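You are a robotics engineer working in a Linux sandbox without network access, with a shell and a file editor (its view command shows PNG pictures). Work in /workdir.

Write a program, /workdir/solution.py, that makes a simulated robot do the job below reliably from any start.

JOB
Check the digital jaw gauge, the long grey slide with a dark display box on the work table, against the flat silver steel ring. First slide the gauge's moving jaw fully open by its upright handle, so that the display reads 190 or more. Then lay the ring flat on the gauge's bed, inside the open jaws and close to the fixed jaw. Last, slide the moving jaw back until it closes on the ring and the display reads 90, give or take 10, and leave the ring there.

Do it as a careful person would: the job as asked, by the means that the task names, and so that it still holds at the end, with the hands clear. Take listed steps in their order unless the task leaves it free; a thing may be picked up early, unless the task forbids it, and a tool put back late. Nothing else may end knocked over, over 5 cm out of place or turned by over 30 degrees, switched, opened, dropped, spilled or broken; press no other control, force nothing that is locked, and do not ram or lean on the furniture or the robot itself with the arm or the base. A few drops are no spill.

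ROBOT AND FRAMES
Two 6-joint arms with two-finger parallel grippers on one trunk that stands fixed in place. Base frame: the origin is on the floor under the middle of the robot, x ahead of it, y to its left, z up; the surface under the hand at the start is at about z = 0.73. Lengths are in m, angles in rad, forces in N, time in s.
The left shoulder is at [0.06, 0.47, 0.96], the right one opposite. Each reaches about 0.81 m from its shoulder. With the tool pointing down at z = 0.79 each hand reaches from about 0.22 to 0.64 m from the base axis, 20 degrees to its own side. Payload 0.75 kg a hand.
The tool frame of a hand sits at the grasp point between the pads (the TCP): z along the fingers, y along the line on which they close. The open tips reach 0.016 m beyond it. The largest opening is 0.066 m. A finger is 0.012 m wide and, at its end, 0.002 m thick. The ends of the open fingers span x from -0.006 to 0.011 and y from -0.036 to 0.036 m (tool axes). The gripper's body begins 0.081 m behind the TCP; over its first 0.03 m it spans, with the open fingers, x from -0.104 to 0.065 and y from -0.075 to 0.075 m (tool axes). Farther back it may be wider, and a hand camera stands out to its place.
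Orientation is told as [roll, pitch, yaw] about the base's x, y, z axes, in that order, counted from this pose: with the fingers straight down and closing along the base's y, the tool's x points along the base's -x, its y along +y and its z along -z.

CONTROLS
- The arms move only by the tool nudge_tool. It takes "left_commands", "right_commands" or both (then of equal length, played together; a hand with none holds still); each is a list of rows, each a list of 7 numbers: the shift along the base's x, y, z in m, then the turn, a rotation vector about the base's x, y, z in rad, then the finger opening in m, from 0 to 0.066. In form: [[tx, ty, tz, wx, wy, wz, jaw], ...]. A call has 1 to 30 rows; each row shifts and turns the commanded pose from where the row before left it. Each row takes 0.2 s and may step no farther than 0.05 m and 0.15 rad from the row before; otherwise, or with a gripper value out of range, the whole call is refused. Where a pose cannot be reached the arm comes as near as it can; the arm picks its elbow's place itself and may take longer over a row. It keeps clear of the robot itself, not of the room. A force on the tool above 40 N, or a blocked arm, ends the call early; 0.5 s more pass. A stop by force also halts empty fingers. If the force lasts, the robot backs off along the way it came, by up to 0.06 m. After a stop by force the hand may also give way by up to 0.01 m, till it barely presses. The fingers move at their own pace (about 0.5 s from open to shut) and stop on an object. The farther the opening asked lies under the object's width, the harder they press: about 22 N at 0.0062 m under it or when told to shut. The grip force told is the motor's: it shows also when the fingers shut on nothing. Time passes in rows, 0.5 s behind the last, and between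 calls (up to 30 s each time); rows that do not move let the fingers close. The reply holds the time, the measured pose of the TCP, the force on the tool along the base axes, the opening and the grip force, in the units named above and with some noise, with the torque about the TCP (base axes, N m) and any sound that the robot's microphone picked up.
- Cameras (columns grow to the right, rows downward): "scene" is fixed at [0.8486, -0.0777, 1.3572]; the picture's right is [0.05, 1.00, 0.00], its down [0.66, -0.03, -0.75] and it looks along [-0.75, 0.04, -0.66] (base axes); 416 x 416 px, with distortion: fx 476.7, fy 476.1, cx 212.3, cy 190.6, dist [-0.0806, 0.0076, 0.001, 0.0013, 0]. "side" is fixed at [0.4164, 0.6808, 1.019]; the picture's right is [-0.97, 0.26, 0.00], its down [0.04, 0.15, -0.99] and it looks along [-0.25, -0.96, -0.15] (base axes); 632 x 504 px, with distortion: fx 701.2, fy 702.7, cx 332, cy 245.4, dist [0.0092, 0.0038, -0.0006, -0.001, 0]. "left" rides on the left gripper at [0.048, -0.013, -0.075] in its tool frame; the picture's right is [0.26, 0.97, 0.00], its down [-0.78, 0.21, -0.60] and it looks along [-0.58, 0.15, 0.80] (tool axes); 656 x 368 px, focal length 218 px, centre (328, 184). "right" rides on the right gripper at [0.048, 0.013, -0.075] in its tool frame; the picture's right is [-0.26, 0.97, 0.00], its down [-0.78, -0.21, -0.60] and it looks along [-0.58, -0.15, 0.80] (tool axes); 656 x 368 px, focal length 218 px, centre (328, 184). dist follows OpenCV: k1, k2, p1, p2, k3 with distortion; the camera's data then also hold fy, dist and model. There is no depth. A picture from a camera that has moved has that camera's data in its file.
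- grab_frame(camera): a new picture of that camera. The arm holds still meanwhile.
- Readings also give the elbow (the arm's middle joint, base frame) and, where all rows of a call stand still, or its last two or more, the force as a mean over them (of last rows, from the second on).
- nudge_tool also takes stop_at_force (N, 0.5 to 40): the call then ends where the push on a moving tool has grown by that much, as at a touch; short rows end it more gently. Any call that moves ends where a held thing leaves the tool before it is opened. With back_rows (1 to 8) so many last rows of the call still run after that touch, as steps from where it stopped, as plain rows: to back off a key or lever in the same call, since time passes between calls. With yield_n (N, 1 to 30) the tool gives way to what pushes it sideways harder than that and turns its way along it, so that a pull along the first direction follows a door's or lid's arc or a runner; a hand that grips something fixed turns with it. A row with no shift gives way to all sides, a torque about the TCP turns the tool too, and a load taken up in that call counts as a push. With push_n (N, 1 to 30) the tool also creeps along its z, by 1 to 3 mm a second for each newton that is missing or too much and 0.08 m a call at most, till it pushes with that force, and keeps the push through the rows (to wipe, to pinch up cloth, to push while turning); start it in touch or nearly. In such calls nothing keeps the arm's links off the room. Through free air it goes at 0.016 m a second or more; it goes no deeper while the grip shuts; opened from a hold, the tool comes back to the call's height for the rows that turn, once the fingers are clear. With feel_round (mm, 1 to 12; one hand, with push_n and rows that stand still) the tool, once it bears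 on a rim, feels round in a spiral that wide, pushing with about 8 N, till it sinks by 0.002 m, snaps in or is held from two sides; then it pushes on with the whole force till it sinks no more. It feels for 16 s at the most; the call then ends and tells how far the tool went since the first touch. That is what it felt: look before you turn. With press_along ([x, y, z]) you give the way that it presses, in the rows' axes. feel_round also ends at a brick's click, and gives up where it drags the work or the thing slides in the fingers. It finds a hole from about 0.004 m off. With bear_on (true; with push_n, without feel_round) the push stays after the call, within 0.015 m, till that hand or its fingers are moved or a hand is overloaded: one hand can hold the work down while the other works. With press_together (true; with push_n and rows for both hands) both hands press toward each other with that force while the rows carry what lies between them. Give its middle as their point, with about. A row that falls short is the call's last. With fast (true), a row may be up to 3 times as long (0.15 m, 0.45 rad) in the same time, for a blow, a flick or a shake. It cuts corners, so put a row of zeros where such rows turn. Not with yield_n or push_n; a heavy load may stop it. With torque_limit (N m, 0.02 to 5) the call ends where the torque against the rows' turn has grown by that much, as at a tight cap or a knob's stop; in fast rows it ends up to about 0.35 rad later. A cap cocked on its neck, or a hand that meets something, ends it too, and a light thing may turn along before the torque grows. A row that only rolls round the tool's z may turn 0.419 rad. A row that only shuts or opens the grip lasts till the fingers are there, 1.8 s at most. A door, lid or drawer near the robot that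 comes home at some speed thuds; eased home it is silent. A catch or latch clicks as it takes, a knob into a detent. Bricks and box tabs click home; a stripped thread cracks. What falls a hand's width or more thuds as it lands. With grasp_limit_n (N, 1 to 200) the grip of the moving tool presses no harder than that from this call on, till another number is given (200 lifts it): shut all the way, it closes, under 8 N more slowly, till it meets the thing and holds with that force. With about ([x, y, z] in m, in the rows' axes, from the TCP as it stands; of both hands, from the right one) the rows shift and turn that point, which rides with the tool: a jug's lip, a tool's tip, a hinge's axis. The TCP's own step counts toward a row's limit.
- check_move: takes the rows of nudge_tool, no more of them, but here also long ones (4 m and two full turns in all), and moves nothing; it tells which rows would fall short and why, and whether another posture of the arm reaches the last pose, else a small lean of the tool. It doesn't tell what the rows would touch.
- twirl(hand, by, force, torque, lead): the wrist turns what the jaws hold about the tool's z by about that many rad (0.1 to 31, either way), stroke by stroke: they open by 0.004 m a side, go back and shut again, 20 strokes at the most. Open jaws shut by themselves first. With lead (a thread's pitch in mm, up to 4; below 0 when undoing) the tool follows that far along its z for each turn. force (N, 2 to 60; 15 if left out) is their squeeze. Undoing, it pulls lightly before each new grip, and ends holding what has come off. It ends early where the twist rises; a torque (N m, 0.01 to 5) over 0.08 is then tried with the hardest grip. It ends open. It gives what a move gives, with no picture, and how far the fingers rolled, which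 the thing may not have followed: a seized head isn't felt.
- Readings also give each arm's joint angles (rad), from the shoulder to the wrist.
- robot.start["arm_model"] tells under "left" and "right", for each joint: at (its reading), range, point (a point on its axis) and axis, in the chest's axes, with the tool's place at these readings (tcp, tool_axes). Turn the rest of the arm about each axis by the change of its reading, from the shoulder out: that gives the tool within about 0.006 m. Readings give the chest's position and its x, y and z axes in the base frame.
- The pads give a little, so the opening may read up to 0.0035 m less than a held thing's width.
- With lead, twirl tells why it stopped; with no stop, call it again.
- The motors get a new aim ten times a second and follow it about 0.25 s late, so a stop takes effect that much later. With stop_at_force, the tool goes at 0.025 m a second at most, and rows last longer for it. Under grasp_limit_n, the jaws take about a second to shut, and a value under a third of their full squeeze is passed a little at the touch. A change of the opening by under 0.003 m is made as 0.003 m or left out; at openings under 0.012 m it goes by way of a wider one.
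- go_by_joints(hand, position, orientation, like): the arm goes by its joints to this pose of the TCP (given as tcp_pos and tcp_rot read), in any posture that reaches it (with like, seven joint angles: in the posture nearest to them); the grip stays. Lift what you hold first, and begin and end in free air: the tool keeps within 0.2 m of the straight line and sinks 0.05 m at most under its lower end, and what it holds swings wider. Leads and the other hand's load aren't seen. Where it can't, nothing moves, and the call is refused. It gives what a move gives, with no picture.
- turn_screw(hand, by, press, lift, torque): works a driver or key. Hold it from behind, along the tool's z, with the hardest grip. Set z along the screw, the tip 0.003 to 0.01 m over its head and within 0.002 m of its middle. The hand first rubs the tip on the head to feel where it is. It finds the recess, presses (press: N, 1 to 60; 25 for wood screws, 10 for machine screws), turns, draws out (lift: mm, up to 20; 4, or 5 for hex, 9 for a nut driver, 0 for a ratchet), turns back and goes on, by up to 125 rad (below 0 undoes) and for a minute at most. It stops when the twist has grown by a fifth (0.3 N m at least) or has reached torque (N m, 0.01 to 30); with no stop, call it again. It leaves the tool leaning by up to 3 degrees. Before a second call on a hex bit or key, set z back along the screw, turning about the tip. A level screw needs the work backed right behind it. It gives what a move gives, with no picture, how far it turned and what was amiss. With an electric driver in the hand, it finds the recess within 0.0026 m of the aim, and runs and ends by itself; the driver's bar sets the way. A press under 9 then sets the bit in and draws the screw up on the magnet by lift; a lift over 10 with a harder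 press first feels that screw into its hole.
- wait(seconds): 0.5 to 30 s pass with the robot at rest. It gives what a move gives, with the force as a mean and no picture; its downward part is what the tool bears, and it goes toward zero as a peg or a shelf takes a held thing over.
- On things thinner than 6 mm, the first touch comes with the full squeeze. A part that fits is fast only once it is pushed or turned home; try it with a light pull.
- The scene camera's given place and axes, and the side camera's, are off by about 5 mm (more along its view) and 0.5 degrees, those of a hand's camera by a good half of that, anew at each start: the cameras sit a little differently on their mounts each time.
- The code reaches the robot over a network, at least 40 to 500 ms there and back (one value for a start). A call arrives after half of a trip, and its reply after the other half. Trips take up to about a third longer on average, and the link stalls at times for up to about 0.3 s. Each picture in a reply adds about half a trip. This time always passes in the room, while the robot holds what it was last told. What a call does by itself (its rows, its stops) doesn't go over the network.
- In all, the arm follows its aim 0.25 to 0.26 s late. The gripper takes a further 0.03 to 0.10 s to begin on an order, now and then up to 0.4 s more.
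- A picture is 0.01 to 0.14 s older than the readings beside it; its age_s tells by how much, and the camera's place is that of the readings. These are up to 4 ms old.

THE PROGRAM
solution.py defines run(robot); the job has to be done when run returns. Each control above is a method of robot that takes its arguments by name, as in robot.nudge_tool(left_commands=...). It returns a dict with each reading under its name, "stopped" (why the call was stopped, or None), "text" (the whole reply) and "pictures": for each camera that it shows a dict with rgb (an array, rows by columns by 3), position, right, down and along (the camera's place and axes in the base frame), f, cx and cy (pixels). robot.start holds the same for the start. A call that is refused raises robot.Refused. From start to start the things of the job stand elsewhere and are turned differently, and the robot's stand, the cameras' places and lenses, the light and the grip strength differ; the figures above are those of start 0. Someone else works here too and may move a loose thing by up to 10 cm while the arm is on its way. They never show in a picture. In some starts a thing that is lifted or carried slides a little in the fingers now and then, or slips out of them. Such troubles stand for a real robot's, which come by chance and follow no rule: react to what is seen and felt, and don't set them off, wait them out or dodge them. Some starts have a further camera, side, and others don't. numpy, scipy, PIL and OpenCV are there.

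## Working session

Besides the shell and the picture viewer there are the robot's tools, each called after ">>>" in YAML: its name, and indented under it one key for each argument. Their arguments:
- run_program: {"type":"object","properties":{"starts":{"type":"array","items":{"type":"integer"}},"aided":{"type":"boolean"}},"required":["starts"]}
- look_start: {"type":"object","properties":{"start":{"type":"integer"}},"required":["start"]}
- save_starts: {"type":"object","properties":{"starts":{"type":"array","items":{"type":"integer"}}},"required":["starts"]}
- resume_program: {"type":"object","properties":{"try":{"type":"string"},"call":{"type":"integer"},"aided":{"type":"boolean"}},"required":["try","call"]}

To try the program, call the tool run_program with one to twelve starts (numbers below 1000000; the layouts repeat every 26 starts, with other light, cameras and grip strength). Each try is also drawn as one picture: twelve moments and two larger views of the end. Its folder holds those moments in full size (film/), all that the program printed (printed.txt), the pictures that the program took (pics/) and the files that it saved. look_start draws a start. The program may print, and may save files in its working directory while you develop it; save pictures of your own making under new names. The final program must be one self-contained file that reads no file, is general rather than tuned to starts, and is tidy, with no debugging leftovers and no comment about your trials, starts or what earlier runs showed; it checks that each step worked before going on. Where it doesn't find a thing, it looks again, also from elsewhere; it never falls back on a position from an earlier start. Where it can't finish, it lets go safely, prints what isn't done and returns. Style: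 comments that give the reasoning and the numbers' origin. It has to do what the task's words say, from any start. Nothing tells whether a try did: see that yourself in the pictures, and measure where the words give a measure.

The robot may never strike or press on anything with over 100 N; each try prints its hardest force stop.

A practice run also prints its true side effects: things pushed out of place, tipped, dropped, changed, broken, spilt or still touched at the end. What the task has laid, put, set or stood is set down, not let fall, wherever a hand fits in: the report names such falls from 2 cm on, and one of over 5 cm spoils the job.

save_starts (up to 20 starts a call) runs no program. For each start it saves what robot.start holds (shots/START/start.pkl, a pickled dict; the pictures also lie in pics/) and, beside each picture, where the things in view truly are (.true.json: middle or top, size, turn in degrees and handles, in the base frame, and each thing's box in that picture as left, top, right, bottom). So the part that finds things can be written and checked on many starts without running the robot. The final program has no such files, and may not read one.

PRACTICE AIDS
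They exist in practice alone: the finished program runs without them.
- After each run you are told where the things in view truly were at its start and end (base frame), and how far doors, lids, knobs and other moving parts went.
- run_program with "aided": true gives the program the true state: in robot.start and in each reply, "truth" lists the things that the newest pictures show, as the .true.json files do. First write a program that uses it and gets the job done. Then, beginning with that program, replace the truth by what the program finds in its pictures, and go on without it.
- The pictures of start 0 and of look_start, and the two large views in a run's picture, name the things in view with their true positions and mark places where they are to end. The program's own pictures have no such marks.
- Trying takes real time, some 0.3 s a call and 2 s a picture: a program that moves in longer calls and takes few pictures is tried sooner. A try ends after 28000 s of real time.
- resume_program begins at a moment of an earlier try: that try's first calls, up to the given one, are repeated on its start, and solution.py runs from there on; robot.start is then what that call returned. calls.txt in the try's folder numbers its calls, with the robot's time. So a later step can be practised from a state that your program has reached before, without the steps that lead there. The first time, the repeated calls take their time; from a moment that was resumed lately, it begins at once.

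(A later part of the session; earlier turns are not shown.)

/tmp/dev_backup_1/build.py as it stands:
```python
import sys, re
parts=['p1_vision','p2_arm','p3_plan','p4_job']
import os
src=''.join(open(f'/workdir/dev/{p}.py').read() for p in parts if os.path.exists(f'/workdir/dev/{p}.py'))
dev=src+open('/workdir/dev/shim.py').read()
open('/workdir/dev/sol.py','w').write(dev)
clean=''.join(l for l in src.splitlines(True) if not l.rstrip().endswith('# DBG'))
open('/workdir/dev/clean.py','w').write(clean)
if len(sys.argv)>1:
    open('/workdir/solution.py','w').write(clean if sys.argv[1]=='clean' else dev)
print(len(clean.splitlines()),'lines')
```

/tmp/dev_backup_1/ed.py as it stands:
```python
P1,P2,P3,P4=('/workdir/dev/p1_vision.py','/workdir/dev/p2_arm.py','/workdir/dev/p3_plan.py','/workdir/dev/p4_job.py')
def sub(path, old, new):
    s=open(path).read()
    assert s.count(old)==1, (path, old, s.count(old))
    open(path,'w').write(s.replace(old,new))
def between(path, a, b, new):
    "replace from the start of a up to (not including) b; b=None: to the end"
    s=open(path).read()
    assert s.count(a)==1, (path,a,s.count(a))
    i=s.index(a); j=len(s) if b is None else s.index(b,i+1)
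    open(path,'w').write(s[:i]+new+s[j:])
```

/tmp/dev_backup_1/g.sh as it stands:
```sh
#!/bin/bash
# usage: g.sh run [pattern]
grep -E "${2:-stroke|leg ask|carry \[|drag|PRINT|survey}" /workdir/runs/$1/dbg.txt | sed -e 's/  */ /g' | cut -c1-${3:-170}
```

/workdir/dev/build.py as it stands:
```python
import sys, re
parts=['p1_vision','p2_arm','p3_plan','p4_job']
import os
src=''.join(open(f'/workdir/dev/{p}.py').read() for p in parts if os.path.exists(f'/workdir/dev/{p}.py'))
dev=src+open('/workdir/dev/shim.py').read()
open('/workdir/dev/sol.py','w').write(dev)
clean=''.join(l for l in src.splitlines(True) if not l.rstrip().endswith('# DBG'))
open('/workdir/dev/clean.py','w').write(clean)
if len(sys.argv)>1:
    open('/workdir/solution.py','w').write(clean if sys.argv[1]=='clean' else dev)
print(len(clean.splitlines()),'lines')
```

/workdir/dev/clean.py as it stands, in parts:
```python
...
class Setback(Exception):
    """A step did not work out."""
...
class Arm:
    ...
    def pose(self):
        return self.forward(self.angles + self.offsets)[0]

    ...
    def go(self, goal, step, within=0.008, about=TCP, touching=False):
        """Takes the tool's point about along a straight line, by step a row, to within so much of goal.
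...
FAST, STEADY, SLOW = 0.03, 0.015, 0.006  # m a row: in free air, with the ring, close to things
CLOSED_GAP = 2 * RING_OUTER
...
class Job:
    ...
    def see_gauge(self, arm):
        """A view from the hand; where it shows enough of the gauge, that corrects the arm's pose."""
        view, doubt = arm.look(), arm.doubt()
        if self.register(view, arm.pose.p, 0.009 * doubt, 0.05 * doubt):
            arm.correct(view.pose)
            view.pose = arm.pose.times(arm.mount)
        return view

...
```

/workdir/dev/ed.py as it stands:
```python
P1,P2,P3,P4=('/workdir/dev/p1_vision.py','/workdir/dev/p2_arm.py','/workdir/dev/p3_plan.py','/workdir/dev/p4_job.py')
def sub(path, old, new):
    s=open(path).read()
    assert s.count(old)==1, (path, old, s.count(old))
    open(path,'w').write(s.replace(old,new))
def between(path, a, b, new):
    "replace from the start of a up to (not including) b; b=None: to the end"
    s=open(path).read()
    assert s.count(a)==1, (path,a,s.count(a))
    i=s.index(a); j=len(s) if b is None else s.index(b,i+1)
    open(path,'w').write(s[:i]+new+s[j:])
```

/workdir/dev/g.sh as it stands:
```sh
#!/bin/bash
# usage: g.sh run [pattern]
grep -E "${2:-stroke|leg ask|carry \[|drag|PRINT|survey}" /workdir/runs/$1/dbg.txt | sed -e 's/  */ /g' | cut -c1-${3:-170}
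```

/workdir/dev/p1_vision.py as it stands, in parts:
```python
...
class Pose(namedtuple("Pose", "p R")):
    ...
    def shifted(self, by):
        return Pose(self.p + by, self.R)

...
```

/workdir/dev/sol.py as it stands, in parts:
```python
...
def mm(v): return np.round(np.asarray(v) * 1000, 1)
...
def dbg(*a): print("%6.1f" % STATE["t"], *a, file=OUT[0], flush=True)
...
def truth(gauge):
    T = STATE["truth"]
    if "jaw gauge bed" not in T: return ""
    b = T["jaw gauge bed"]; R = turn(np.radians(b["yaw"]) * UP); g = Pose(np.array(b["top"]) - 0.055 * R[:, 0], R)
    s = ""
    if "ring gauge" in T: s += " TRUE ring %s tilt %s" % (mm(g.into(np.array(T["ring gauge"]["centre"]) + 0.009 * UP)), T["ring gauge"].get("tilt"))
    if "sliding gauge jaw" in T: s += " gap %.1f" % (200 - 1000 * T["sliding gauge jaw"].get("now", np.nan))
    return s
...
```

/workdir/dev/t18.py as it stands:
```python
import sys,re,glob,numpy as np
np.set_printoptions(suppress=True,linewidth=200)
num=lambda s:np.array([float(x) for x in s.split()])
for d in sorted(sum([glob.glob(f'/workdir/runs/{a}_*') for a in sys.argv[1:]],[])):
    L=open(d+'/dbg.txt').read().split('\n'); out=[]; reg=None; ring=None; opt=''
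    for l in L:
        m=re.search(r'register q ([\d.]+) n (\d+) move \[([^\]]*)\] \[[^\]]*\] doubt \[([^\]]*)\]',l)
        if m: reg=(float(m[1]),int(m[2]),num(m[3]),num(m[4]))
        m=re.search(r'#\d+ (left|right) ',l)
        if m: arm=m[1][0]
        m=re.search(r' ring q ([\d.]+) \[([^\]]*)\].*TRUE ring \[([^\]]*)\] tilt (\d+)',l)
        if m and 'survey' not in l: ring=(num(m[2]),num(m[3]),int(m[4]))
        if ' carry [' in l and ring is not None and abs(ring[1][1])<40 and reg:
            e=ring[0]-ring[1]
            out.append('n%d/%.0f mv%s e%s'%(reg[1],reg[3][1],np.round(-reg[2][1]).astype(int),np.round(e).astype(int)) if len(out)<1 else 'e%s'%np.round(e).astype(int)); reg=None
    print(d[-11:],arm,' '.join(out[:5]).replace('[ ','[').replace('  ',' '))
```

```bash
cd /workdir && cat dev/p4_job.py dev/shim.py
```

```text
# ---------------------------------------------------------------------------------- the job

FAST, STEADY, SLOW = 0.03, 0.015, 0.006  # m a row: in free air, with the ring, close to things
CLOSED_GAP = 2 * RING_OUTER
# The middle of the laid ring's top in the gauge's frame: 10 mm from the fixed jaw, 13 from the display box.
LAID = np.array([RING_OUTER + 0.01, -0.002, RING_HEIGHT])


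class Job:
    def __init__(self, robot):
        self.robot = robot
        self.arms = []
        self.arms += [Arm(robot, name, self.arms) for name in ("left", "right")]
        self.gauge = self.gap = self.ring = None
        self.gap_doubt = 0.003  # how far the gap may be off
        self.held = None  # the ring in the tool frame of the hand that carries it
        self.opened = self.laid = False
        self.ring_slides = 0

    # -------------------------------------------------------------------------- looking

    def register(self, view, pivot, shift, twist):
        """Corrects a view's pose by the gauge in it and measures the gap; tells if that worked."""
        outline = gauge_outline(self.gauge, self.gap, view.pose.p)
        if self.ring:
            outline = outline[~hidden(outline[:, :3], view.pose.p, [ring_solid(self.ring)])]
        found = fit(view, outline, pivot, np.r_[3 * [shift], 3 * [twist], self.gap_doubt], self.gauge.R[:, 0])
        dbg("  register q %.2f n %d" % (quality(found.hits, 80), np.isfinite(found.hits).sum()), "move", mm(found.motion.out(pivot) - pivot), mm(turn_vector(found.motion.R)), "doubt", mm(found.doubt), "gap", self.gap and mm(self.gap + found.slide), truth(self.gauge))  # DBG
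        if quality(found.hits, 80) < 0.42:
            return False
        view.pose = found.motion.inverse().times(view.pose)
        if self.gap is not None:
            self.gap += found.slide
        return True

    def see_gauge(self, arm):
        """A view from the hand; where it shows enough of the gauge, that corrects the arm's pose."""
        view, doubt = arm.look(), arm.doubt()
        if self.register(view, arm.pose.p, 0.009 * doubt, 0.05 * doubt):
            arm.correct(view.pose)
            view.pose = arm.pose.times(arm.mount)
            dbg("  offsets", mm(arm.offsets), "tcp in gauge", mm(self.gauge.into(arm.pose.p)))  # DBG
        return view

    def align_on_gauge(self, arm):
        self.see_gauge(arm)
        if arm.doubt() > 0.6:
            raise Setback(f"the {arm.name} camera does not show the gauge")

    def ring_near(self, view, expected, least):
        """The ring in a view, looked for first closely and then more widely round the expected pose."""
        for shift, tilt in ((0.004, 0.04), (0.012, 0.15)):
            worth, ring = fit_ring(view, expected, self.gauge, self.gap, shift, tilt)
            dbg("  ring q %.2f" % worth, mm(self.gauge.into(ring.p)), "tilt", mm(ring.R[:2, 2]), "moved", mm(ring.p - expected.p), truth(self.gauge))  # DBG
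            if worth > least:
                return ring
        return None

    def align_on_ring(self, arm, view=None):
        """Close over the ring the camera shows little of the gauge, so the ring tells where the hand is."""
        view = view or arm.look()
        ring = self.ring_near(view, self.ring, 0.5)
        # An arm that has seen the gauge is not 20 mm off.
        if ring is None or ring.apart(self.ring)[0] > 0.02:
            raise Setback("the ring is not where it was")
        arm.correct(self.ring.times(ring.inverse()).times(view.pose))

    def check_hold(self, arm):
        """Checks that the ring is in the fingers, and sees how it sits there: it may slide."""
        if abs(arm.width - (RING_OUTER - RING_INNER)) > 0.006:
            arm.load = self.held = None
            raise Setback("the ring is not in the fingers")
        self.ring = arm.pose.times(self.held)
        view = self.see_gauge(arm) if self.ring.p[2] > self.gauge.p[2] + 0.012 else arm.look()
        # The fingers hide much of it. If too much, their opening has to do.
        expected = arm.pose.times(self.held)
        self.ring = self.ring_near(view, expected, 0.33) or expected
        self.held = arm.pose.inverse().times(self.ring)
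        dbg("  held", mm(self.held.p), mm(self.held.R[:, 2]), "w", mm(arm.width))  # DBG

    def overviews(self):
        """Views of the whole place, each with its doubt: the fixed camera's, then the hands' from above."""
        picture = self.robot.grab_frame(camera="scene")["pictures"]["scene"]
        yield View(picture, camera_pose(picture)), 0.5
        # The fingers leave a strip of the table in view, 0.2 m deep: the gauge's, then the one before it.
        for x, lean in ((0.44, 0.0), (0.33, -0.25)):
            for arm in self.arms:
                over = Pose(np.array([x, 0.15 * np.sign(arm.points[0, 1]), 1.0]), hand_axes(0.0, lean))
                arm.go(arm.within_reach(over), FAST, 0.02)
                view, doubt = arm.look(), 2 * arm.doubt()
                self.withdraw(arm)
                yield view, doubt

    def survey(self):
        """Finds the gap and the ring afresh, and at first the gauge; it is fixed to the table."""
        self.gap, self.gap_doubt, self.ring = None, 0.003, None
        for view, doubt in self.overviews():
            if self.gauge is None:
                worth, gauge = find_gauge(view)
                if worth < 0.45:
                    continue
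                self.gauge = gauge
            if not self.register(view, self.gauge.p, 0.009 * doubt, 0.02 * doubt):
                continue
            if self.gap is None:
                worth, gap = find_gap(view, self.gauge)
                dbg("survey gap q %.2f" % worth, mm(gap))  # DBG
                if worth < 0.35:
                    continue
                self.gap = gap
                self.register(view, self.gauge.p, 0.002, 0.005)
            worth, ring = find_ring(view, self.gauge, self.gap)
            dbg("survey ring q %.2f" % worth, ring and mm(self.gauge.into(ring.p)), ring and ring.p, "tilt", ring and mm(ring.R[:2, 2]), "gap", mm(self.gap), truth(self.gauge))  # DBG
            if worth > 0.55:
                self.ring = settled(ring, self.gauge)
                return
        raise Setback("the gauge or the ring is not to be seen")

    # -------------------------------------------------------------------------- moving

    def approach(self, arm, target, look, distances, about=TCP):
        """Closes in on target(0) by stages, and leaves each only when a picture shows the hand in line."""
        for distance in distances:
            for _ in range(4):
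                arm.go(target(distance), SLOW if distance < 0.035 else STEADY, 0.0015 + 0.02 * distance, about)
                look(arm)
                miss = np.linalg.norm(arm.pose.out(about) - target(distance).out(about))
                dbg("stage", distance, "miss", mm(arm.pose.out(about) - target(distance).out(about)), mm(arm.pose.apart(target(distance))[1]))  # DBG
                if miss < 0.003 + 0.03 * distance:
                    break
            else:
                raise Setback(f"the {arm.name} hand does not come into line")

    def withdraw(self, arm):
        """Lets go, draws the hand back the way it came, and parks it in front of its shoulder."""
        if arm.load is not None:
            self.set_down(arm)
        if arm.opening < arm.width - 0.003:
            arm.set_opening(min(arm.width + 0.025, FULLY_OPEN))
        self.held = None
        if arm.pose.p[2] < SAFE_HEIGHT - 0.02:
            arm.go(arm.within_reach(backed(arm.pose, 0.045)), SLOW, touching=True)
            arm.go(arm.within_reach(aloft(arm.pose)), FAST)
        arm.opening = FULLY_OPEN
        parked = Pose(arm.points[1] + [0.24, 0, 0.09], HAND_DOWN)
        if arm.pose.apart(parked)[0] > 0.03:
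            arm.go(parked, FAST, 0.02)
        if arm.aim_is_guess:
            arm.fix_aim()

    def slide(self, goal):
        """Slides the jaw by its handle until it stops at goal, or as far as one grip reaches."""
        arm, axes, end = plan_stroke(self.arms, self.gauge, self.gap, goal)

        def grip(by):
            return backed(knob_grip(self.gauge, self.gap, axes), by)

        arm.go(arm.within_reach(aloft(grip(0))), FAST)
        self.align_on_gauge(arm)
        self.approach(arm, grip, self.align_on_gauge, (0.045, 0.0))
        arm.set_opening(0.0)
        if abs(arm.width - 2 * KNOB_RADIUS) > 0.006:
            raise Setback("the fingers have missed the handle")
        self.see_gauge(arm)

        sign, trail = np.sign(end - self.gap), 0.002
        for _ in range(10):
            before, start = self.gap, arm.pose
            left = sign * (end - before)
            # Each leg starts where the hand is, so that no sideways strain builds up. It asks for
            # as much more as the soft arm trailed in the one before. The last leg is a short one,
            # and asks for 3 mm more, some 5 N, to meet the stop.
            last = left < 0.02
            ask = trail + (max(left, 0) + 0.003 if last else min(left - 0.012, 0.05))
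            arm.go(start.shifted(sign * ask * self.gauge.R[:, 0]), SLOW if last else 0.01, touching=True)
            self.gap = np.clip(before + (arm.pose.p - start.p) @ self.gauge.R[:, 0], *sorted((before, goal)))
            self.see_gauge(arm)
            dbg("leg ask %.1f moved %.1f gap %.1f trail %.1f" % tuple(mm([ask, sign * (self.gap - before), self.gap, trail])), truth(self.gauge))  # DBG
            if last and sign * (end - self.gap) < (0.0025 if end == goal else 0.01):
                return
            trail = np.clip(ask - sign * (self.gap - before), -0.005, 0.01)
        raise Setback("the jaw does not come to its stop")

    def holding(self, point, axes):
        """The hand's pose with the ring at this point: like axes, but tipped by up to 0.12 to level the ring."""
        tilt = turn_vector(tipped(axes @ self.held.R[:, 2]))
        axes = turn(-unit(tilt) * min(np.linalg.norm(tilt), 0.12)) @ axes
        return Pose(point - axes @ self.held.p, axes)

    def grip_ring(self, move, goal):
        arm = move.arm

        def grip(by):
            return backed(ring_grip(self.ring, move.pick, move.side), by)

        arm.opening = RING_OPENING
        if arm.angles_when_seen is None:
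            # The ring alone does not tell how the hand is turned: look at the gauge first.
            arm.go(arm.within_reach(aloft(ring_grip(goal, move.place, move.side))), FAST)
            self.align_on_gauge(arm)
        arm.go(arm.within_reach(aloft(grip(0))), FAST)
        self.align_on_ring(arm, self.see_gauge(arm))
        self.approach(arm, grip, self.align_on_ring, (0.09, 0.04, 0.006))
        arm.go(grip(-0.001), SLOW, touching=True)
        arm.set_opening(0.0)
        self.held = arm.pose.inverse().times(self.ring)
        self.check_hold(arm)

    def drag(self, arm, point, axes, within):
        """Slides the ring towards point over what it lies on, with a look every 0.05 m."""
        height = self.ring.p[2]
        for _ in range(3 + int(np.linalg.norm(point - self.ring.p) / 0.045)):
            way = (point - self.ring.p)[:2]
            dbg("drag", mm(way))  # DBG
            if np.linalg.norm(way) < within:
                return
            # The ring's friction holds the soft arm back by some 3 mm.
            to = self.ring.p[:2] + unit(way) * min(np.linalg.norm(way) + 0.003, 0.05)
            arm.go(self.holding(np.r_[to, height], axes), SLOW, about=self.held.p, touching=True)
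            self.check_hold(arm)

    def headroom(self):
        """How far the ring may sink before it comes within 8 mm of a part of the gauge, or down on the bed."""
        u, v, z = self.gauge.into(self.ring.p)
        floor = 0.0
        for (u0, u1, v0, v1, _, top), at in ((FIXED_JAW, u), (DISPLAY_BOX, u), (MOVING_JAW, u - self.gap)):
            if np.hypot(max(u0 - at, at - u1, 0), max(v0 - v, v - v1, 0)) < RING_OUTER + 0.002:
                floor = max(floor, top + 0.008)
        return z - RING_HEIGHT - floor

    def carry(self, move):
        """Lifts the ring over the display box and sets it down on the bed, with a look after each leg."""
        arm, goal, along = move.arm, move.to.p, self.gauge.R[:, 0]
        for _ in range(16):
            arm.load = self.held.p
            *aside, height = self.ring.p - goal
            dbg("carry", mm(self.gauge.into(self.ring.p) - LAID), "M %.2f" % arm.moment(arm.angles + arm.offsets, arm.load))  # DBG
            if np.linalg.norm(aside) < 0.03:
                if height < 0.012:
                    break
                if self.ring.R[:, 2] @ along > 0.15:  # tipped up by the fixed jaw: the hand is off
                    goal = move.to.p + 0.015 * along
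                # The shoulder cannot draw the ring back up, so each correction comes with a step down.
                height -= np.clip(self.headroom(), 0, min(0.03, height - 0.007))
                # It passes the fixed jaw's top with 5 mm more to spare.
                point, axes, step = goal + height * UP + 0.005 * (height > 0.015) * along, move.place, SLOW
            elif height > CARRY_HEIGHT - 0.01:
                # The ring hides much of the gauge, so it is seen from two places. Both lie short
                # of the goal, since farther out the arm can always go.
                short = 0.06 if np.linalg.norm(aside) > 0.1 else 0.012
                inwards = unit((arm.points[0] - goal) * [1, 1, 0])
                point, axes, step = goal + CARRY_HEIGHT * UP + short * inwards, move.place, STEADY
            else:
                # Just off the table at first, and out from under the slab.
                point, axes, step = self.ring.p + 0.012 * UP, move.pick, SLOW
                point[0] = max(point[0], SLAB[1] + RING_OUTER + 0.02)
                if self.ring.p[2] > TABLE + RING_HEIGHT + 0.005:
                    point[2] = goal[2] + CARRY_HEIGHT
            try:
                arm.go(self.holding(point, axes), step, 0.012, self.held.p)
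            except Setback as setback:
                print("The carry was held up:", setback)
                self.check_hold(arm)
                arm.lift_limit -= 0.03  # the ring is still there, so it may have been too much for the shoulder
            else:
                self.check_hold(arm)
        else:
            raise Setback("the ring does not come into place")
        self.set_down(arm)
        self.check_hold(arm)
        self.drag(arm, goal, move.place, 0.007)

    def set_down(self, arm):
        """Lowers the ring until the hand sinks no more. Aiming as for an empty hand passes its weight on."""
        arm.load = None
        for _ in range(15):
            before = arm.pose
            arm.go(before.shifted(-0.005 * UP), SLOW / 2, touching=True)
            dbg("set down", mm(arm.pose.p - before.p))  # DBG
            if arm.pose.p[2] > before.p[2] - 0.002:
                break

    def lay_ring(self):
        goal = Pose(self.gauge.out(LAID), np.eye(3))
        # The toll grows with each slide, lest the ring be pushed to and fro.
        move = next_move(self.arms, self.gauge, self.gap, self.ring, goal, 1 + 3 * self.ring_slides)
        within = 0.007 if lies_on_bed(self.ring, self.gauge) else 0.012
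        self.gap_doubt = 0  # the jaw stays put, so it tells as much as the fixed parts
        self.grip_ring(move, goal)
        if move.lifted:
            self.carry(move)
        else:
            self.ring_slides += 1
            self.drag(move.arm, move.to.p, move.pick, within)

    # -------------------------------------------------------------------------- the order of steps

    def next_step(self):
        """Looks how things stand, with the hands clear, and does what is due; tells if all is done."""
        for arm in self.arms:
            self.withdraw(arm)
        self.survey()
        is_open = self.gap > FULL_GAP - 0.005  # the task asks for 190 mm; the gap is seen to 3 mm
        self.opened = self.opened or is_open
        # The jaw will push the ring home, but not sideways: there it has to lie well within the jaws.
        u, v, _ = self.gauge.into(self.ring.p) - LAID
        self.laid = self.opened and lies_on_bed(self.ring, self.gauge) and abs(u) < 0.016 and abs(v) < 0.014
        if self.laid and self.gap < CLOSED_GAP + 0.0025:
            return True
        if self.laid:
            self.slide(CLOSED_GAP)
        elif is_open:
            self.lay_ring()
        else:
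            self.slide(FULL_GAP)
        return False


def run(robot):
    job = Job(robot)
    for _ in range(25):  # the job takes 4 to 8 steps; the rest are for setbacks
        try:
            if job.next_step():
                print(f"Done: the jaw is closed on the ring, at a gap of {1000 * job.gap:.0f} mm.")
                return
        except Setback as setback:
            print("Looking again, since", setback)
    for arm in job.arms:
        try:
            job.withdraw(arm)
        except Setback as setback:
            print(f"The {arm.name} hand is not parked, since", setback)
    steps = ["opening the jaw", "laying the ring on the bed", "closing the jaw on the ring"]
    print("Not done:", ", ".join(steps[job.opened + job.laid:]))


# ---------------------------------------------------------------------------------- development only
import pickle, time, traceback
np.set_printoptions(linewidth=220, suppress=True, precision=4)
STATE = {"t": 0.0, "truth": {}}
def mm(v): return np.round(np.asarray(v) * 1000, 1)
OUT = [None]
def dbg(*a): print("%6.1f" % STATE["t"], *a, file=OUT[0], flush=True)
import builtins
def print(*a, **k):
    builtins.print(*a, **k)
    if "file" not in k and OUT[0]: dbg("PRINT", *a)
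def truth(gauge):
    T = STATE["truth"]
    if "jaw gauge bed" not in T: return ""
    b = T["jaw gauge bed"]; R = turn(np.radians(b["yaw"]) * UP); g = Pose(np.array(b["top"]) - 0.055 * R[:, 0], R)
    s = ""
    if "ring gauge" in T: s += " TRUE ring %s tilt %s" % (mm(g.into(np.array(T["ring gauge"]["centre"]) + 0.009 * UP)), T["ring gauge"].get("tilt"))
    if "sliding gauge jaw" in T: s += " gap %.1f" % (200 - 1000 * T["sliding gauge jaw"].get("now", np.nan))
    return s
class Spy:
    def __init__(s, robot):
        s.r, s.start, s.Refused, s.L = robot, robot.start, robot.Refused, [("start", {}, robot.start)]
        s.note(robot.start)
    def note(s, rep):
        STATE["t"] = rep.get("time_s", STATE["t"])
        for t in rep.get("truth") or []: STATE["truth"][t["name"]] = t
    def __getattr__(s, name):
        def call(**kw):
            rep = getattr(s.r, name)(**kw); s.L.append((name, kw, rep)); s.note(rep)
            if name == "nudge_tool":
                h = "left" if "left_commands" in kw else "right"
                extra = [l for l in rep["text"].split("\n") if not l.startswith(("left", "right", "chest", "time_s", "stops so far"))]
                dbg("    #%d" % (len(s.L) - 1), h, rep[h + "_tcp_pos"], "F", rep[h + "_wrist_force"], "w", rep[h + "_width"], rep[h + "_finger_force"], *extra)
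            else: dbg("    #%d" % (len(s.L) - 1), name, kw)
            return rep
        return call
if "run" in globals():
    real_run = run
    def run(robot):
        spy = Spy(robot); OUT[0] = open("dbg.txt", "w")
        try: real_run(spy)
        finally:
            if SAVE_LOG: pickle.dump(spy.L, open("log.pkl", "wb"))
SAVE_LOG = True
```

```bash
cd /workdir && ls runs/020_start47 && cut -c1-200 runs/020_start47/dbg.txt | tail -60
```

```text
calls.txt
dbg.txt
film
film.png
log.pkl
pics
printed.txt
solution.py
 155.9     #101 grab_frame {'camera': 'right'}
 155.9   register q 0.69 n 303 move [2.9 3.4 1.5] [  2.6 -21.7  -6.3] doubt [0.9 2.2 0.9 6.7 5.7 6.5 0.9] gap 200.3  TRUE ring [56.7 -1.4 18. ] tilt 0 gap 200.0
 155.9   offsets [ 11.3  47.6 -92.1  -1.4  36.7 -97.9] tcp in gauge [182.5  62.8 169.5]
 158.3     #102 right [0.4926, 0.0182, 0.8652] F [-14.2, -15.1, 2.7] w 0.0656 0.0
 158.3    follow right 5 way [-1  1 -1 -1 -1  1] short [  7.9   7.6 -14.4  -4.4   6.9  -1.4] fric [ 5.  10.5  4.   2.2  6.   4.4] droop [ -3.  -25.2   9.4   0.9  -8.2   1.6] err [-2.1  4.4  0.1 -3.5 -
 159.4     #103 right [0.4908, 0.0222, 0.8639] F [-14.4, -18.4, 0.3] w 0.0656 0.0
 159.4    follow right 1 way [ 1  1 -1 -1  1 -1] short [-1.5 -4.7  5.9 10.4 -8.1 -5.2] fric [ 1.5 10.5  4.   4.4  6.   3.7] droop [  1.4 -17.5  -5.   -1.3  -1.3   0.9] err [-0.3  0.4  1.4  9.4  1.9  1
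 159.4     #104 grab_frame {'camera': 'right'}
 159.4   register q 0.65 n 225 move [ 0.  -2.9 -1. ] [-4.5  4.3 -1.8] doubt [0.6 1.5 1.2 6.5 5.7 6.1 0.9] gap 200.3  TRUE ring [56.7 -1.4 18. ] tilt 0 gap 200.0
 159.4   offsets [  14.4   52.5 -102.8   -3.4   36.4  -95.5] tcp in gauge [209.2  20.1 113.9]
 159.4 stage 0.045 miss [ 0.3  2.1 -0.7] 8.6
 162.3     #105 right [0.5104, 0.0383, 0.8276] F [-18.8, -20.1, 2.1] w 0.0656 0.0
 162.3    follow right 8 way [-1  1 -1  1  1 -1] short [ -0.1   2.1  -4.7 -11.2  -1.5   7. ] fric [ 1.5 10.5  4.   4.4  2.   6.3] droop [ -0.  -22.2   0.9   9.   -5.4  -1.7] err [ 1.9 -0.   0.8 -0.7 -
 163.4     #106 right [0.5125, 0.0383, 0.8292] F [-14.6, -17.1, 2.3] w 0.0656 0.0
 163.4    follow right 1 way [-1  1 -1 -1 -1  1] short [ 1.1  1.9 -1.6 -4.5  2.  -6.2] fric [ 1.6 10.5  4.   1.5  2.   6.3] droop [ -0.1 -20.1  -3.8   0.7  -6.9   5.3] err [-0.2 -0.  -0.8 -7.2 -4.2  7
 163.4     #107 grab_frame {'camera': 'right'}
 163.4   register q 0.64 n 218 move [-1.5 -2.2 -1.1] [1.9 1.1 2.2] doubt [0.7 1.  0.6 5.4 4.5 5.2 0.8] gap 200.3  TRUE ring [56.7 -1.4 18. ] tilt 0 gap 200.0
 163.4   offsets [  15.9   67.3 -136.    -5.6   56.   -94.1] tcp in gauge [220.3  -4.2  78.9]
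 163.4 stage 0.0 miss [1.6 1.9 1.2] 13.4
 164.9     #108 right [0.5127, 0.0384, 0.8292] F [-7.6, -10.9, 1.6] w 0.0656 0.0
 164.9    follow right 1 way [0 0 0 0 0 0] short [ 0.2 -1.9  6.7 -2.3 -5.7  4.5] fric [ 1.6 10.5  4.   3.8  1.5  3.2] droop [  1.  -18.3  -5.4  -1.5  -5.3   2.2] err [-0.3 -0.4 -0.7  1.3 -0.4 -2.1] Fa
 166.2     #109 right [0.513, 0.0378, 0.8291] F [-8.0, -10.9, 1.5] w 0.0252 33.1
 166.2     #110 grab_frame {'camera': 'right'}
 166.2   register q 0.66 n 201 move [-0.4 -0.2  0.4] [-0.4 -2.4 -0.9] doubt [0.8 1.  0.6 4.9 4.5 4.7 0.7] gap 200.1  TRUE ring [56.7 -1.4 18. ] tilt 0 gap 199.8
 166.2   offsets [  14.8   70.9 -142.4   -0.8   59.5  -98.4] tcp in gauge [219.8  -5.4  78.6]
 168.7     #111 right [0.5252, -0.0143, 0.829] F [19.4, 18.6, -1.4] w 0.0252 32.7
 168.7    follow right 6 way [-1 -1  1  1 -1 -1] short [  3.9 -12.5  20.9  -3.1   6.4   8. ] fric [ 1.6 10.5  4.   3.8  1.5  3.2] droop [  1.  -18.3  -5.4  -1.5  -5.3   2.2] err [-5.3 -2.4 -0.7 -9.3 1
 168.7     #112 grab_frame {'camera': 'right'}
 168.7   register q 0.63 n 187 move [4.  2.8 1.1] [-2.1 -2.8  3.2] doubt [0.9 1.4 0.7 4.7 4.9 5.  1.2] gap 146.6  TRUE ring [56.7 -1.4 18. ] tilt 0 gap 146.6
 168.7   offsets [  16.1   53.2 -104.3   -3.9   40.   -88.9] tcp in gauge [166.3  -6.2  78. ]
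 168.7 leg ask 52.0 moved 53.4 gap 146.6 trail 2.0  TRUE ring [56.7 -1.4 18. ] tilt 0 gap 146.6
 171.1     #113 right [0.5343, -0.054, 0.8296] F [16.6, 15.9, -0.8] w 0.0252 33.2
 171.1    follow right 5 way [-1 -1  1  1 -1 -1] short [-3.6 -8.8 17.4  4.8 -1.3 -5.3] fric [ 1.6 10.5  4.   3.8  1.5  3.2] droop [  1.  -18.3  -5.4  -1.5  -5.3   2.2] err [-1.8 -4.  -1.  -4.1  6.4 -1
 171.1     #114 grab_frame {'camera': 'right'}
 171.1   register q 0.67 n 219 move [2.4 1.4 0.3] [ 4.4 -3.2 -3. ] doubt [0.7 0.9 0.3 3.5 4.2 4.4 0.9] gap 105.9  TRUE ring [56.7 -1.4 18. ] tilt 0 gap 106.2
 171.1   offsets [ 16.9  46.1 -91.5  -3.1  39.6 -92. ] tcp in gauge [125.7  -6.2  77.9]
 171.1 leg ask 43.2 moved 40.8 gap 105.9 trail -1.4  TRUE ring [56.7 -1.4 18. ] tilt 0 gap 106.2
 173.3     #115 right [0.5378, -0.0672, 0.8293] F [14.4, 16.6, -2.5] w 0.0252 33.2
 173.3    follow right 4 way [-1 -1  1  1 -1 -1] short [-10.2 -10.4  18.   -3.    1.7  -2.5] fric [ 1.6 10.5  4.   3.8  1.5  3.2] droop [  1.  -18.3  -5.4  -1.5  -5.3   2.2] err [ 0.7 -8.  -0.5 -9.2  
 173.3     #116 grab_frame {'camera': 'right'}
 173.3   register q 0.69 n 214 move [0.2 0.2 0.2] [ 1.1 -0.3  0.7] doubt [0.7 0.8 0.3 3.1 4.3 4.3 0.9] gap 92.0  TRUE ring [47.5 -1.3 18. ] tilt 0 gap 92.4
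 173.3   offsets [ 17.3  45.6 -90.3  -5.6  39.9 -89.3] tcp in gauge [111.9  -6.3  77.7]
 173.3 leg ask 21.3 moved 13.8 gap 92.0 trail 2.5  TRUE ring [47.5 -1.3 18. ] tilt 0 gap 92.4
 174.8     #117 right [0.5378, -0.0674, 0.8293] F [-1.9, -3.2, 2.2] w 0.0252 32.9
 174.8    follow right 1 way [0 0 0 0 0 0] short [ -1.8  -0.4   3.   14.8  -3.2 -14.6] fric [ 1.6 10.5  4.   3.8  1.5  3.2] droop [  1.  -18.3  -5.4  -1.5  -5.3   2.2] err [-0.3 -0.2 -0.5  3.5  2.3  2
 176.0     #118 right [0.5377, -0.0671, 0.8294] F [-9.0, -7.3, 1.2] w 0.05 0.0
 178.6     #119 right [0.5152, -0.0859, 0.8539] F [15.8, 11.4, -7.4] w 0.05 0.0
 178.6    follow right 8 way [ 0 -1  1 -1  1  1] short [  0.1 -17.5  -3.2   2.6  11.6  -3.2] fric [ 1.6 10.5  4.   3.8  1.5  3.2] droop [  1.  -18.3  -5.4  -1.5  -5.3   2.2] err [ 0.5  0.8 10.3  6.1 -
 180.3     #120 right [0.4722, -0.1196, 0.9167] F [13.5, 11.2, -5.4] w 0.05 0.1
 180.3    follow right 4 way [ 1 -1  1 -1  1  1] short [ -3.4 -17.9   1.5   9.2   9.1 -12.8] fric [ 1.6 10.5  4.   3.8  1.5  3.2] droop [  1.  -18.3  -5.4  -1.5  -5.3   2.2] err [-0.3 -1.6  8.   5.1 -
 181.4     #121 right [0.471, -0.1219, 0.9232] F [11.9, 13.0, -3.1] w 0.05 0.1
 181.4    follow right 1 way [-1 -1  1  1  1 -1] short [ 0.3 -1.3 -0.  -2.9 -6.7  5.2] fric [ 1.6 10.5  4.   3.8  1.5  3.2] droop [ -2.4 -36.2  -3.9   7.6   3.7 -10.6] err [ 0.9  0.7  1.5  5.6 -5.9 -2
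 185.2     #122 right [0.2824, -0.4712, 1.0374] F [4.2, 1.8, -8.2] w 0.066 0.3
 185.2    follow right 15 way [-1 -1 -1  1  1 -1] short [-1.1 29.  -9.2 -6.4  9.2  1.5] fric [ 1.5 10.5  4.   2.3  1.5  2. ] droop [ -2.2 -37.5  -3.9   6.2  -3.   -6.6] err [ 2.4 -1.6 -3.7 -5.9 29.1 -
 185.2     #123 grab_frame {'camera': 'scene'}
 185.2   register q 0.64 n 672 move [ 0.1  0.1 -0.3] [-4.1  2.1 -0.2] doubt [0.4 1.4 1.4 5.9 7.  2.5 3. ] gap None  TRUE ring [47.5 -1.3 18. ] tilt 0 gap 92.2
 185.2 survey gap q 0.51 92.0
 185.2   register q 0.62 n 810 move [-0.  -0.2 -0. ] [-0.7 -0.4  0.1] doubt [0.3 1.  1.1 4.  4.2 2.2 0.9] gap 89.7  TRUE ring [47.5 -1.3 18. ] tilt 0 gap 92.2
 185.2 survey ring q 0.80 [47.  -0.8 16.7] [ 0.5519 -0.1142  0.7687] tilt [13.7  3.6] gap 89.7  TRUE ring [47.5 -1.3 18. ] tilt 0 gap 92.2
 185.2 PRINT Done: the jaw is closed on the ring, at a gap of 90 mm.
```

```bash
cd /workdir/dev && python3 - <<'E'
from ed import *
between(P4, "            # Each leg starts where the hand is", "        raise Setback(\"the jaw does not come to its stop\")", '''            # Each leg starts where the hand is, so that no sideways strain builds up. It asks for
            # as much more as the soft arm trailed in the one before. The last legs are short,
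            # and ask for 3 mm more, some 5 N, to meet the stop.
            last = left < 0.02
            ask = max(trail + max(left, 0) + 0.003, 0.007) if last else trail + min(left - 0.012, 0.05)
            arm.go(start.shifted(sign * ask * self.gauge.R[:, 0]), SLOW if last else 0.01, touching=True)
            self.gap = np.clip(before + (arm.pose.p - start.p) @ self.gauge.R[:, 0], *sorted((before, goal)))
            self.see_gauge(arm)
            moved = sign * (self.gap - before)
            dbg("leg ask %.1f moved %.1f gap %.1f trail %.1f" % tuple(mm([ask, moved, self.gap, trail])), truth(self.gauge))  # DBG
            there = sign * (end - self.gap) < (0.0025 if end == goal else 0.01)
            # The jaw has closed on the ring only when one more push moves it no farther.
            if last and there and (end != CLOSED_GAP or moved < 0.001):
                return
            trail = np.clip(ask - moved, -0.005, 0.01)
''')
E
python3 build.py dev; cd ..; dev/g.sh 020_start48 "stroke|leg ask|carry \[|drag|PRINT|survey|held|set down" 200; echo; dev/g.sh 020_start51 "stroke|leg ask|carry \[|drag|PRINT|survey|held|set down" 200
```

```text
1231 lines
 9.3 survey gap q 0.56 10.0
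 9.3 survey ring q 0.96 [157.8 178.9 -4.5] [ 0.2429 -0.0085 0.7475] tilt [6.1 2.1] gap 9.7 TRUE ring [156.6 177.7 -4. ] tilt 0 gap 10.0
 9.3 stroke right yaw 10 lean 20 to 0.137 [1.4 0.7 0.6 0.8 1.3 5.6 inf] [inf 3.1 2.5 2.1 2. 2.3 3.1]
 28.8 leg ask 52.0 moved 51.4 gap 61.2 trail 2.0 TRUE ring [156.6 177.7 -4. ] tilt 0 gap 60.6
 31.8 leg ask 50.6 moved 48.9 gap 110.1 trail 0.6 TRUE ring [156.6 177.7 -4. ] tilt 0 gap 109.8
 33.8 leg ask 16.2 moved 14.5 gap 124.5 trail 1.7 TRUE ring [156.6 177.7 -4. ] tilt 0 gap 124.4
 36.2 leg ask 16.7 moved 15.7 gap 140.3 trail 1.7 TRUE ring [156.6 177.7 -4. ] tilt 0 gap 139.8
 48.6 survey gap q 0.56 140.0
 48.6 survey ring q 0.96 [157.8 178.9 -4.6] [ 0.2429 -0.0085 0.7474] tilt [6.4 3.8] gap 140.2 TRUE ring [156.6 177.7 -4. ] tilt 0 gap 139.9
 48.6 stroke left yaw 0 lean 10 to 0.200 [0.6 0.5 0.5 0.4 0.4 0.4 0.4] [inf 1.1 1. 1. 0.9 0.9 0.6]
 69.7 leg ask 51.9 moved 49.3 gap 187.4 trail 2.0 TRUE ring [156.6 177.7 -4. ] tilt 0 gap 189.4
 72.1 leg ask 18.1 moved 10.3 gap 197.7 trail 2.6 TRUE ring [156.6 177.7 -4. ] tilt 0 gap 200.0
 83.3 survey gap q 0.57 200.0
 83.3 survey ring q 0.96 [157.8 178.9 -4.6] [ 0.2429 -0.0084 0.7474] tilt [6.2 2. ] gap 200.7 TRUE ring [156.6 177.7 -4. ] tilt 0 gap 200.0
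 109.2 PRINT Looking again, since the ring is not where it was
 124.6 survey gap q 0.56 200.0
 124.6 survey ring q 0.97 [232.1 174.3 -4.4] [0.2302 0.0648 0.7476] tilt [10.8 4. ] gap 200.6 TRUE ring [230.6 173.9 -4. ] tilt 0 gap 200.0
 156.4 held [ 2.1 -33.5 0.4] [-432.9 -12.3 -901.3] w 20.5
 156.4 carry [178.2 174.7 -21.6] M 1.08
 158.6 held [ 6.8 -33.9 14.9] [-434.7 -23.9 -900.2] w 18.3
 158.6 carry [173.6 165.1 -20.8] M 1.09
 161.2 #81 left [0.2695, 0.0425, 0.7752] F [4.5, -5.4, 0.6] w 0.0 26.4 stopped in row 4 (left hand): the held thing left the tool; the commanded pose is now the measured one
 161.2 PRINT The carry was held up: stopped in row 4 (left hand): the held thing left the tool; the commanded pose is now the measured one
 161.2 PRINT Looking again, since the ring is not in the fingers
 176.7 survey gap q 0.59 200.0
 176.7 survey ring q 0.96 [236.3 164.1 -4.4] [0.2391 0.0713 0.7476] tilt [9.7 0.6] gap 200.6 TRUE ring [234.5 163.8 -4. ] tilt 0 gap 200.0
 211.5 held [ 1.8 -34.9 -0.1] [-157.9 -6.6 -987.4] w 20.2
 211.5 drag [ 30.1 -170.6]
 214.9 held [ 2.1 -34.4 -0.2] [-160. -10.3 -987.1] w 20.2
 214.9 drag [ 21.8 -122. ]
 218.3 held [ 2.2 -34.4 -0.1] [-156.5 -10.3 -987.6] w 20.2
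 218.3 drag [ 13.5 -73.2]
 221.7 held [ 2.2 -34.7 -0. ] [-150.2 -12.6 -988.6] w 20.2
 221.7 drag [ 5.4 -24.2]
 224.2 held [ 1.6 -34.5 0.4] [-150. 5. -988.7] w 20.2
 224.2 drag [0.5 3.3]
 245.2 survey gap q 0.57 200.0
 245.2 survey ring q 0.92 [ 63.9 171.4 -4. ] [ 0.272 -0.0981 0.748 ] tilt [0.4 4.6] gap 200.5 TRUE ring [ 62.6 170.7 -4. ] tilt 0 gap 200.0
 273.5 held [ 2.3 -34.4 -0.3] [ -84. 3.3 -996.5] w 20.2
 273.5 carry [ 11.4 172.7 -21.4] M 1.07
 275.4 held [ 2.2 -34.3 -0.5] [ -85.1 0.9 -996.4] w 20.2
 275.4 carry [ 15.2 169.9 -7.4] M 1.07
 280.2 held [ 2.7 -34.2 -0.6] [ -99.8 -6.1 -995. ] w 20.2
 280.2 carry [ 17.9 168.6 87.4] M 1.05
 283.9 held [ 2.5 -34.4 -0.6] [ -84.4 -5.5 -996.4] w 20.2
 283.9 carry [-33.4 48.9 86.1] M 1.16
 286.4 held [ 2.2 -34.6 -0.1] [ -79.1 6.4 -996.8] w 20.2
 286.4 carry [-6.4 11.3 87.8] M 1.28
 289.0 held [ 2.3 -34.7 -0. ] [ -71.6 6.3 -997.4] w 20.2
 289.0 carry [ 6. 0.3 69.4] M 1.33
 291.9 held [ 2.7 -34.8 -0.6] [ -79.3 -6.9 -996.8] w 20.2
 291.9 carry [ 3.9 0.1 36.1] M 1.34
 294.6 held [ 1.8 -35.2 -0.3] [ -98.8 -12.7 -995. ] w 20.2
 294.6 carry [ 0.4 -1.2 7.1] M 1.33
 296.9 set down [-1.9 -2.4 -9. ]
 298.3 set down [ 0.1 0.1 -0. ]
 298.3 held [ 1.7 -35.3 -0.3] [-107.9 -9.7 -994.1] w 20.2
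 298.3 drag [1. 0.8]
 312.6 survey gap q 0.62 200.0
 312.6 survey ring q 0.89 [52.6 1.4 15.9] [ 0.44 -0.0698 0.7679] tilt [13.7 4.5] gap 200.4 TRUE ring [52.8 -0.5 18. ] tilt 0 gap 200.0
 312.6 stroke left yaw -10 lean 25 to 0.090 [1. 1. 0.9 0.9 1. 1. 1.2] [inf 1.5 1.5 1.4 1.5 1.6 1.2]
 331.2 leg ask 52.0 moved 50.2 gap 148.9 trail 2.0 TRUE ring [52.8 -0.5 18. ] tilt 0 gap 149.7
 333.8 leg ask 48.7 moved 45.2 gap 103.6 trail 1.8 TRUE ring [52.8 -0.5 18. ] tilt 0 gap 103.3
 336.5 PRINT Looking again, since stopped in row 5 (left hand): the force on the tool passed its limit at 40 N (the readings are from after the stop); the commanded pose is now the measured one
 349.7 survey gap q 0.45 90.0
 349.7 survey ring q 0.88 [45.8 0.3 17.9] [ 0.4426 -0.0761 0.7699] tilt [12. 1.4] gap 90.1 TRUE ring [44.6 -0.7 18. ] tilt 0 gap 90.0
 349.7 PRINT Done: the jaw is closed on the ring, at a gap of 90 mm.

 8.1 survey gap q 0.60 10.0
 8.1 survey ring q 0.95 [115.6 216.1 -3.6] [ 0.2744 -0.158 0.7484] tilt [ 6. -2.9] gap 10.0 TRUE ring [113. 215.5 -4. ] tilt 0 gap 10.0
 8.1 stroke right yaw 20 lean 15 to 0.200 [1.3 0.6 0.5 0.5 0.5 0.7 1.1] [inf 1.9 1.8 1.8 1.9 1.9 1.3]
 27.9 leg ask 52.0 moved 46.7 gap 57.7 trail 2.0 TRUE ring [113. 215.5 -4. ] tilt 0 gap 57.8
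 30.2 leg ask 55.3 moved 52.8 gap 110.6 trail 5.3 TRUE ring [113. 215.5 -4. ] tilt 0 gap 111.5
 32.5 leg ask 52.4 moved 49.4 gap 160.0 trail 2.4 TRUE ring [113. 215.5 -4. ] tilt 0 gap 161.3
 34.5 leg ask 31.0 moved 29.3 gap 189.3 trail 3.0 TRUE ring [113. 215.5 -4. ] tilt 0 gap 191.2
 36.3 leg ask 15.4 moved 8.7 gap 198.0 trail 1.7 TRUE ring [113. 215.5 -4. ] tilt 0 gap 200.0
 47.9 survey gap q 0.54 200.0
 47.9 survey ring q 0.95 [115.3 216.1 -3.6] [ 0.2745 -0.1582 0.7484] tilt [ 6.3 -2.4] gap 200.6 TRUE ring [113. 215.5 -4. ] tilt 0 gap 200.0
 73.3 held [ 2.8 -34.6 -0.1] [ 8.3 0.2 -1000. ] w 20.6
 73.3 carry [ 60.8 219.2 -22.2] M 0.96
 74.8 held [ 2.5 -34.7 -0.1] [ -2.7 -6.7 -1000. ] w 20.6
 74.8 carry [ 62. 220.1 -9.9] M 0.95
 79.5 #51 right [0.2726, -0.1183, 0.861] F [-0.3, -1.7, -0.6] w 0.0 24.6 stopped in row 17 (right hand): the held thing left the tool; the commanded pose is now the measured one
 79.5 PRINT The carry was held up: stopped in row 17 (right hand): the held thing left the tool; the commanded pose is now the measured one
 79.5 PRINT Looking again, since the ring is not in the fingers
 88.1 survey gap q 0.54 200.0
 88.1 survey ring q 0.94 [215.5 189.2 -3.8] [ 0.2775 -0.0545 0.7482] tilt [13. 0.5] gap 200.5 TRUE ring [213.6 189.2 -4. ] tilt 0 gap 200.0
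 104.2 PRINT Looking again, since the ring is not where it was
 112.3 survey gap q 0.54 200.0
 112.3 survey ring q 0.87 [279.1 229.8 -3.3] [ 0.2232 -0.0021 0.7487] tilt [21.1 -4.5] gap 200.5 TRUE ring [276.4 230.1 -4. ] tilt 0 gap 200.0
 140.0 held [ 1.6 -33.7 1.6] [-338.4 -3.6 -941. ] w 18.8
 140.0 drag [ 39.5 -87.9]
 142.9 held [ 1.7 -33.6 1.6] [-338.3 -6.8 -941. ] w 18.8
 142.9 drag [ 18.5 -43.8]
 145.9 held [ 1.7 -33.7 1.8] [-339. -7.6 -940.8] w 18.8
 145.9 drag [-1.1 -0.1]
 163.0 survey gap q 0.55 200.0
 163.0 survey ring q 0.94 [186. 207.8 -4.3] [ 0.2662 -0.0875 0.7477] tilt [15. -1.9] gap 200.5 TRUE ring [182.7 206.6 -4. ] tilt 0 gap 200.0
 188.7 held [ 2.4 34.1 -0. ] [ -96.2 2.9 -995.4] w 19.4
 188.7 carry [133.4 209.1 -21.7] M 1.05
 190.5 held [ 2.4 34. -0. ] [ -94.4 -0.5 -995.5] w 19.2
 190.5 carry [131.4 211.7 -13.4] M 1.05
 195.0 held [ 2.8 34.3 -0.5] [-102.9 11.8 -994.6] w 19.2
 195.0 carry [133.8 211.4 82.8] M 1.01
 199.3 held [ 2.3 34.1 -0.1] [ -95. 1. -995.5] w 19.2
 199.3 carry [-13.4 51.8 91.5] M 1.16
 201.2 held [ 1.3 34.6 0.9] [-105. -3.5 -994.5] w 18.6
 201.2 carry [-3. 6.4 82.7] M 1.27
 203.6 held [ 2.5 34.5 0.2] [ -93.5 -3.9 -995.6] w 18.6
 203.6 carry [ 6.8 -2. 56.5] M 1.31
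 206.2 held [ 2.5 34.2 0. ] [-102.3 -5.7 -994.7] w 18.6
 206.2 carry [ 6.8 1.2 28.6] M 1.31
 208.3 held [ 1.3 34.5 0.7] [-109.8 -9.6 -993.9] w 18.6
 208.3 carry [1.8 0.1 9. ] M 1.31
 210.1 set down [ -3.3 -1.8 -11.2]
 211.3 set down [ 0.2 -0.1 -0.3]
 211.3 held [ 2. 33.6 0.2] [-111.2 -21.6 -993.6] w 18.6
 211.3 drag [4.1 0.7]
 223.4 survey gap q 0.55 200.0
 223.4 survey ring q 0.88 [55. 2.4 19.1] [ 0.4963 -0.1674 0.7711] tilt [ 5.6 -4.1] gap 200.4 TRUE ring [54.7 3.1 18. ] tilt 0 gap 200.0
 223.4 stroke right yaw 20 lean 20 to 0.090 [0.8 0.7 0.7 0.7 0.8 0.8 0.8] [inf 1.4 1.3 1.3 1.2 1.2 0.8]
 244.1 leg ask 52.0 moved 52.0 gap 146.0 trail 2.0 TRUE ring [54.7 3.1 18. ] tilt 0 gap 148.2
 246.2 leg ask 44.0 moved 40.6 gap 105.4 trail -0.0 TRUE ring [54.7 3.1 18. ] tilt 0 gap 105.6
 248.2 leg ask 21.8 moved 17.0 gap 88.4 trail 3.4 TRUE ring [44.3 2.5 18. ] tilt 0 gap 88.2
 258.8 survey gap q 0.64 88.0
 258.8 survey ring q 0.82 [44.3 2.1 18.9] [ 0.4991 -0.1778 0.7709] tilt [ 8.4 -2.6] gap 88.1 TRUE ring [44.3 2.5 18. ] tilt 0 gap 88.2
 258.8 PRINT Done: the jaw is closed on the ring, at a gap of 88 mm.
```

```bash
cd /workdir && export OMP_NUM_THREADS=1 && python3 dev/t18.py 020 2>&1 | tail -30; cat runs/020_start51/printed.txt | head -30
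```

```text
020_start34 l n316/0 mv-4 e[0 1 0] e[-3 0 1] e[-2 0 -1] e[-2 0 -2] e[-2 0 -2]
020_start36 l n212/1 mv-1 e[1 0 4] e[2 1 0] e[3 0 0] e[4 -1 -1]
020_start45 l n178/0 mv0 e[2 -1 0] e[4 0 1] e[3 -1 1] e[1 0 0] e[1 -1 0]
020_start46 l n281/1 mv-1 e[0 -1 0] e[1 -1 -1] e[1 0 0] e[-1 0 -1] e[1 -3 -2]
020_start47 r n248/1 mv5 e[2 -1 -1] e[1 -1 -1] e[-2 0 -1] e[-2 -2 -2]
020_start48 l n189/1 mv-1 e[0 1 3] e[1 -1 -1] e[1 0 -1] e[0 0 -2]
020_start49 l n205/1 mv-1 e[-2 0 7] e[-2 2 5] e[-5 1 9] e[-6 1 7]
020_start50 l n299/1 mv0 e[-1 0 6] e[0 0 3] e[0 1 -1] e[1 1 0]
020_start51 r n96/1 mv-1 e[1 0 0] e[0 0 0] e[1 0 0] e[1 -1 -1]
020_start57 l n174/0 mv-1 e[1 0 0] e[0 0 0] e[-1 1 0] e[-1 1 0] e[-1 0 0]
The carry was held up: stopped in row 17 (right hand): the held thing left the tool; the commanded pose is now the measured one
Looking again, since the ring is not in the fingers
Looking again, since the ring is not where it was
Done: the jaw is closed on the ring, at a gap of 88 mm.
```

```bash
cd /workdir && for d in runs/0*; do f=$d/dbg.txt; [ -f $f ] || continue; if grep -q "left the tool\|not in the fingers" $f; then echo "== $d"; grep -n -E "carry \[|left the tool|not in the fingers|survey ring" $f | sed -e 's/  */ /g' | grep -B3 -A2 "#.*left the tool" | cut -c1-190; fi; done
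```

```text
== runs/018_start36
200: 134.9 survey ring q 0.97 [ 55.6 197.6 -4.6] [ 0.2812 -0.1059 0.7474] tilt [5.8 0.9] gap 200.0 TRUE ring [ 54.1 196.2 -4. ] tilt 0 gap 200.0
240: 160.0 carry [ 2.6 198.6 -22.1] M 1.05
246: 162.0 carry [ 2.6 197.2 -9.9] M 1.05
247: 165.0 #91 right [0.3025, -0.0657, 0.8085] F [0.5, 1.6, 0.2] w 0.0 20.0 stopped in row 7 (right hand): the held thing left the tool; the commanded pose is now the measured one
248: 165.0 PRINT The carry was held up: stopped in row 7 (right hand): the held thing left the tool; the commanded pose is now the measured one
249: 165.0 PRINT Looking again, since the ring is not in the fingers
== runs/020_start48
169: 124.6 survey ring q 0.97 [232.1 174.3 -4.4] [0.2302 0.0648 0.7476] tilt [10.8 4. ] gap 200.6 TRUE ring [230.6 173.9 -4. ] tilt 0 gap 200.0
213: 156.4 carry [178.2 174.7 -21.6] M 1.08
219: 158.6 carry [173.6 165.1 -20.8] M 1.09
220: 161.2 #81 left [0.2695, 0.0425, 0.7752] F [4.5, -5.4, 0.6] w 0.0 26.4 stopped in row 4 (left hand): the held thing left the tool; the commanded pose is now the measured one
221: 161.2 PRINT The carry was held up: stopped in row 4 (left hand): the held thing left the tool; the commanded pose is now the measured one
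222: 161.2 PRINT Looking again, since the ring is not in the fingers
== runs/020_start51
85: 47.9 survey ring q 0.95 [115.3 216.1 -3.6] [ 0.2745 -0.1582 0.7484] tilt [ 6.3 -2.4] gap 200.6 TRUE ring [113. 215.5 -4. ] tilt 0 gap 200.0
130: 73.3 carry [ 60.8 219.2 -22.2] M 0.96
136: 74.8 carry [ 62. 220.1 -9.9] M 0.95
137: 79.5 #51 right [0.2726, -0.1183, 0.861] F [-0.3, -1.7, -0.6] w 0.0 24.6 stopped in row 17 (right hand): the held thing left the tool; the commanded pose is now the measured one
138: 79.5 PRINT The carry was held up: stopped in row 17 (right hand): the held thing left the tool; the commanded pose is now the measured one
139: 79.5 PRINT Looking again, since the ring is not in the fingers
```

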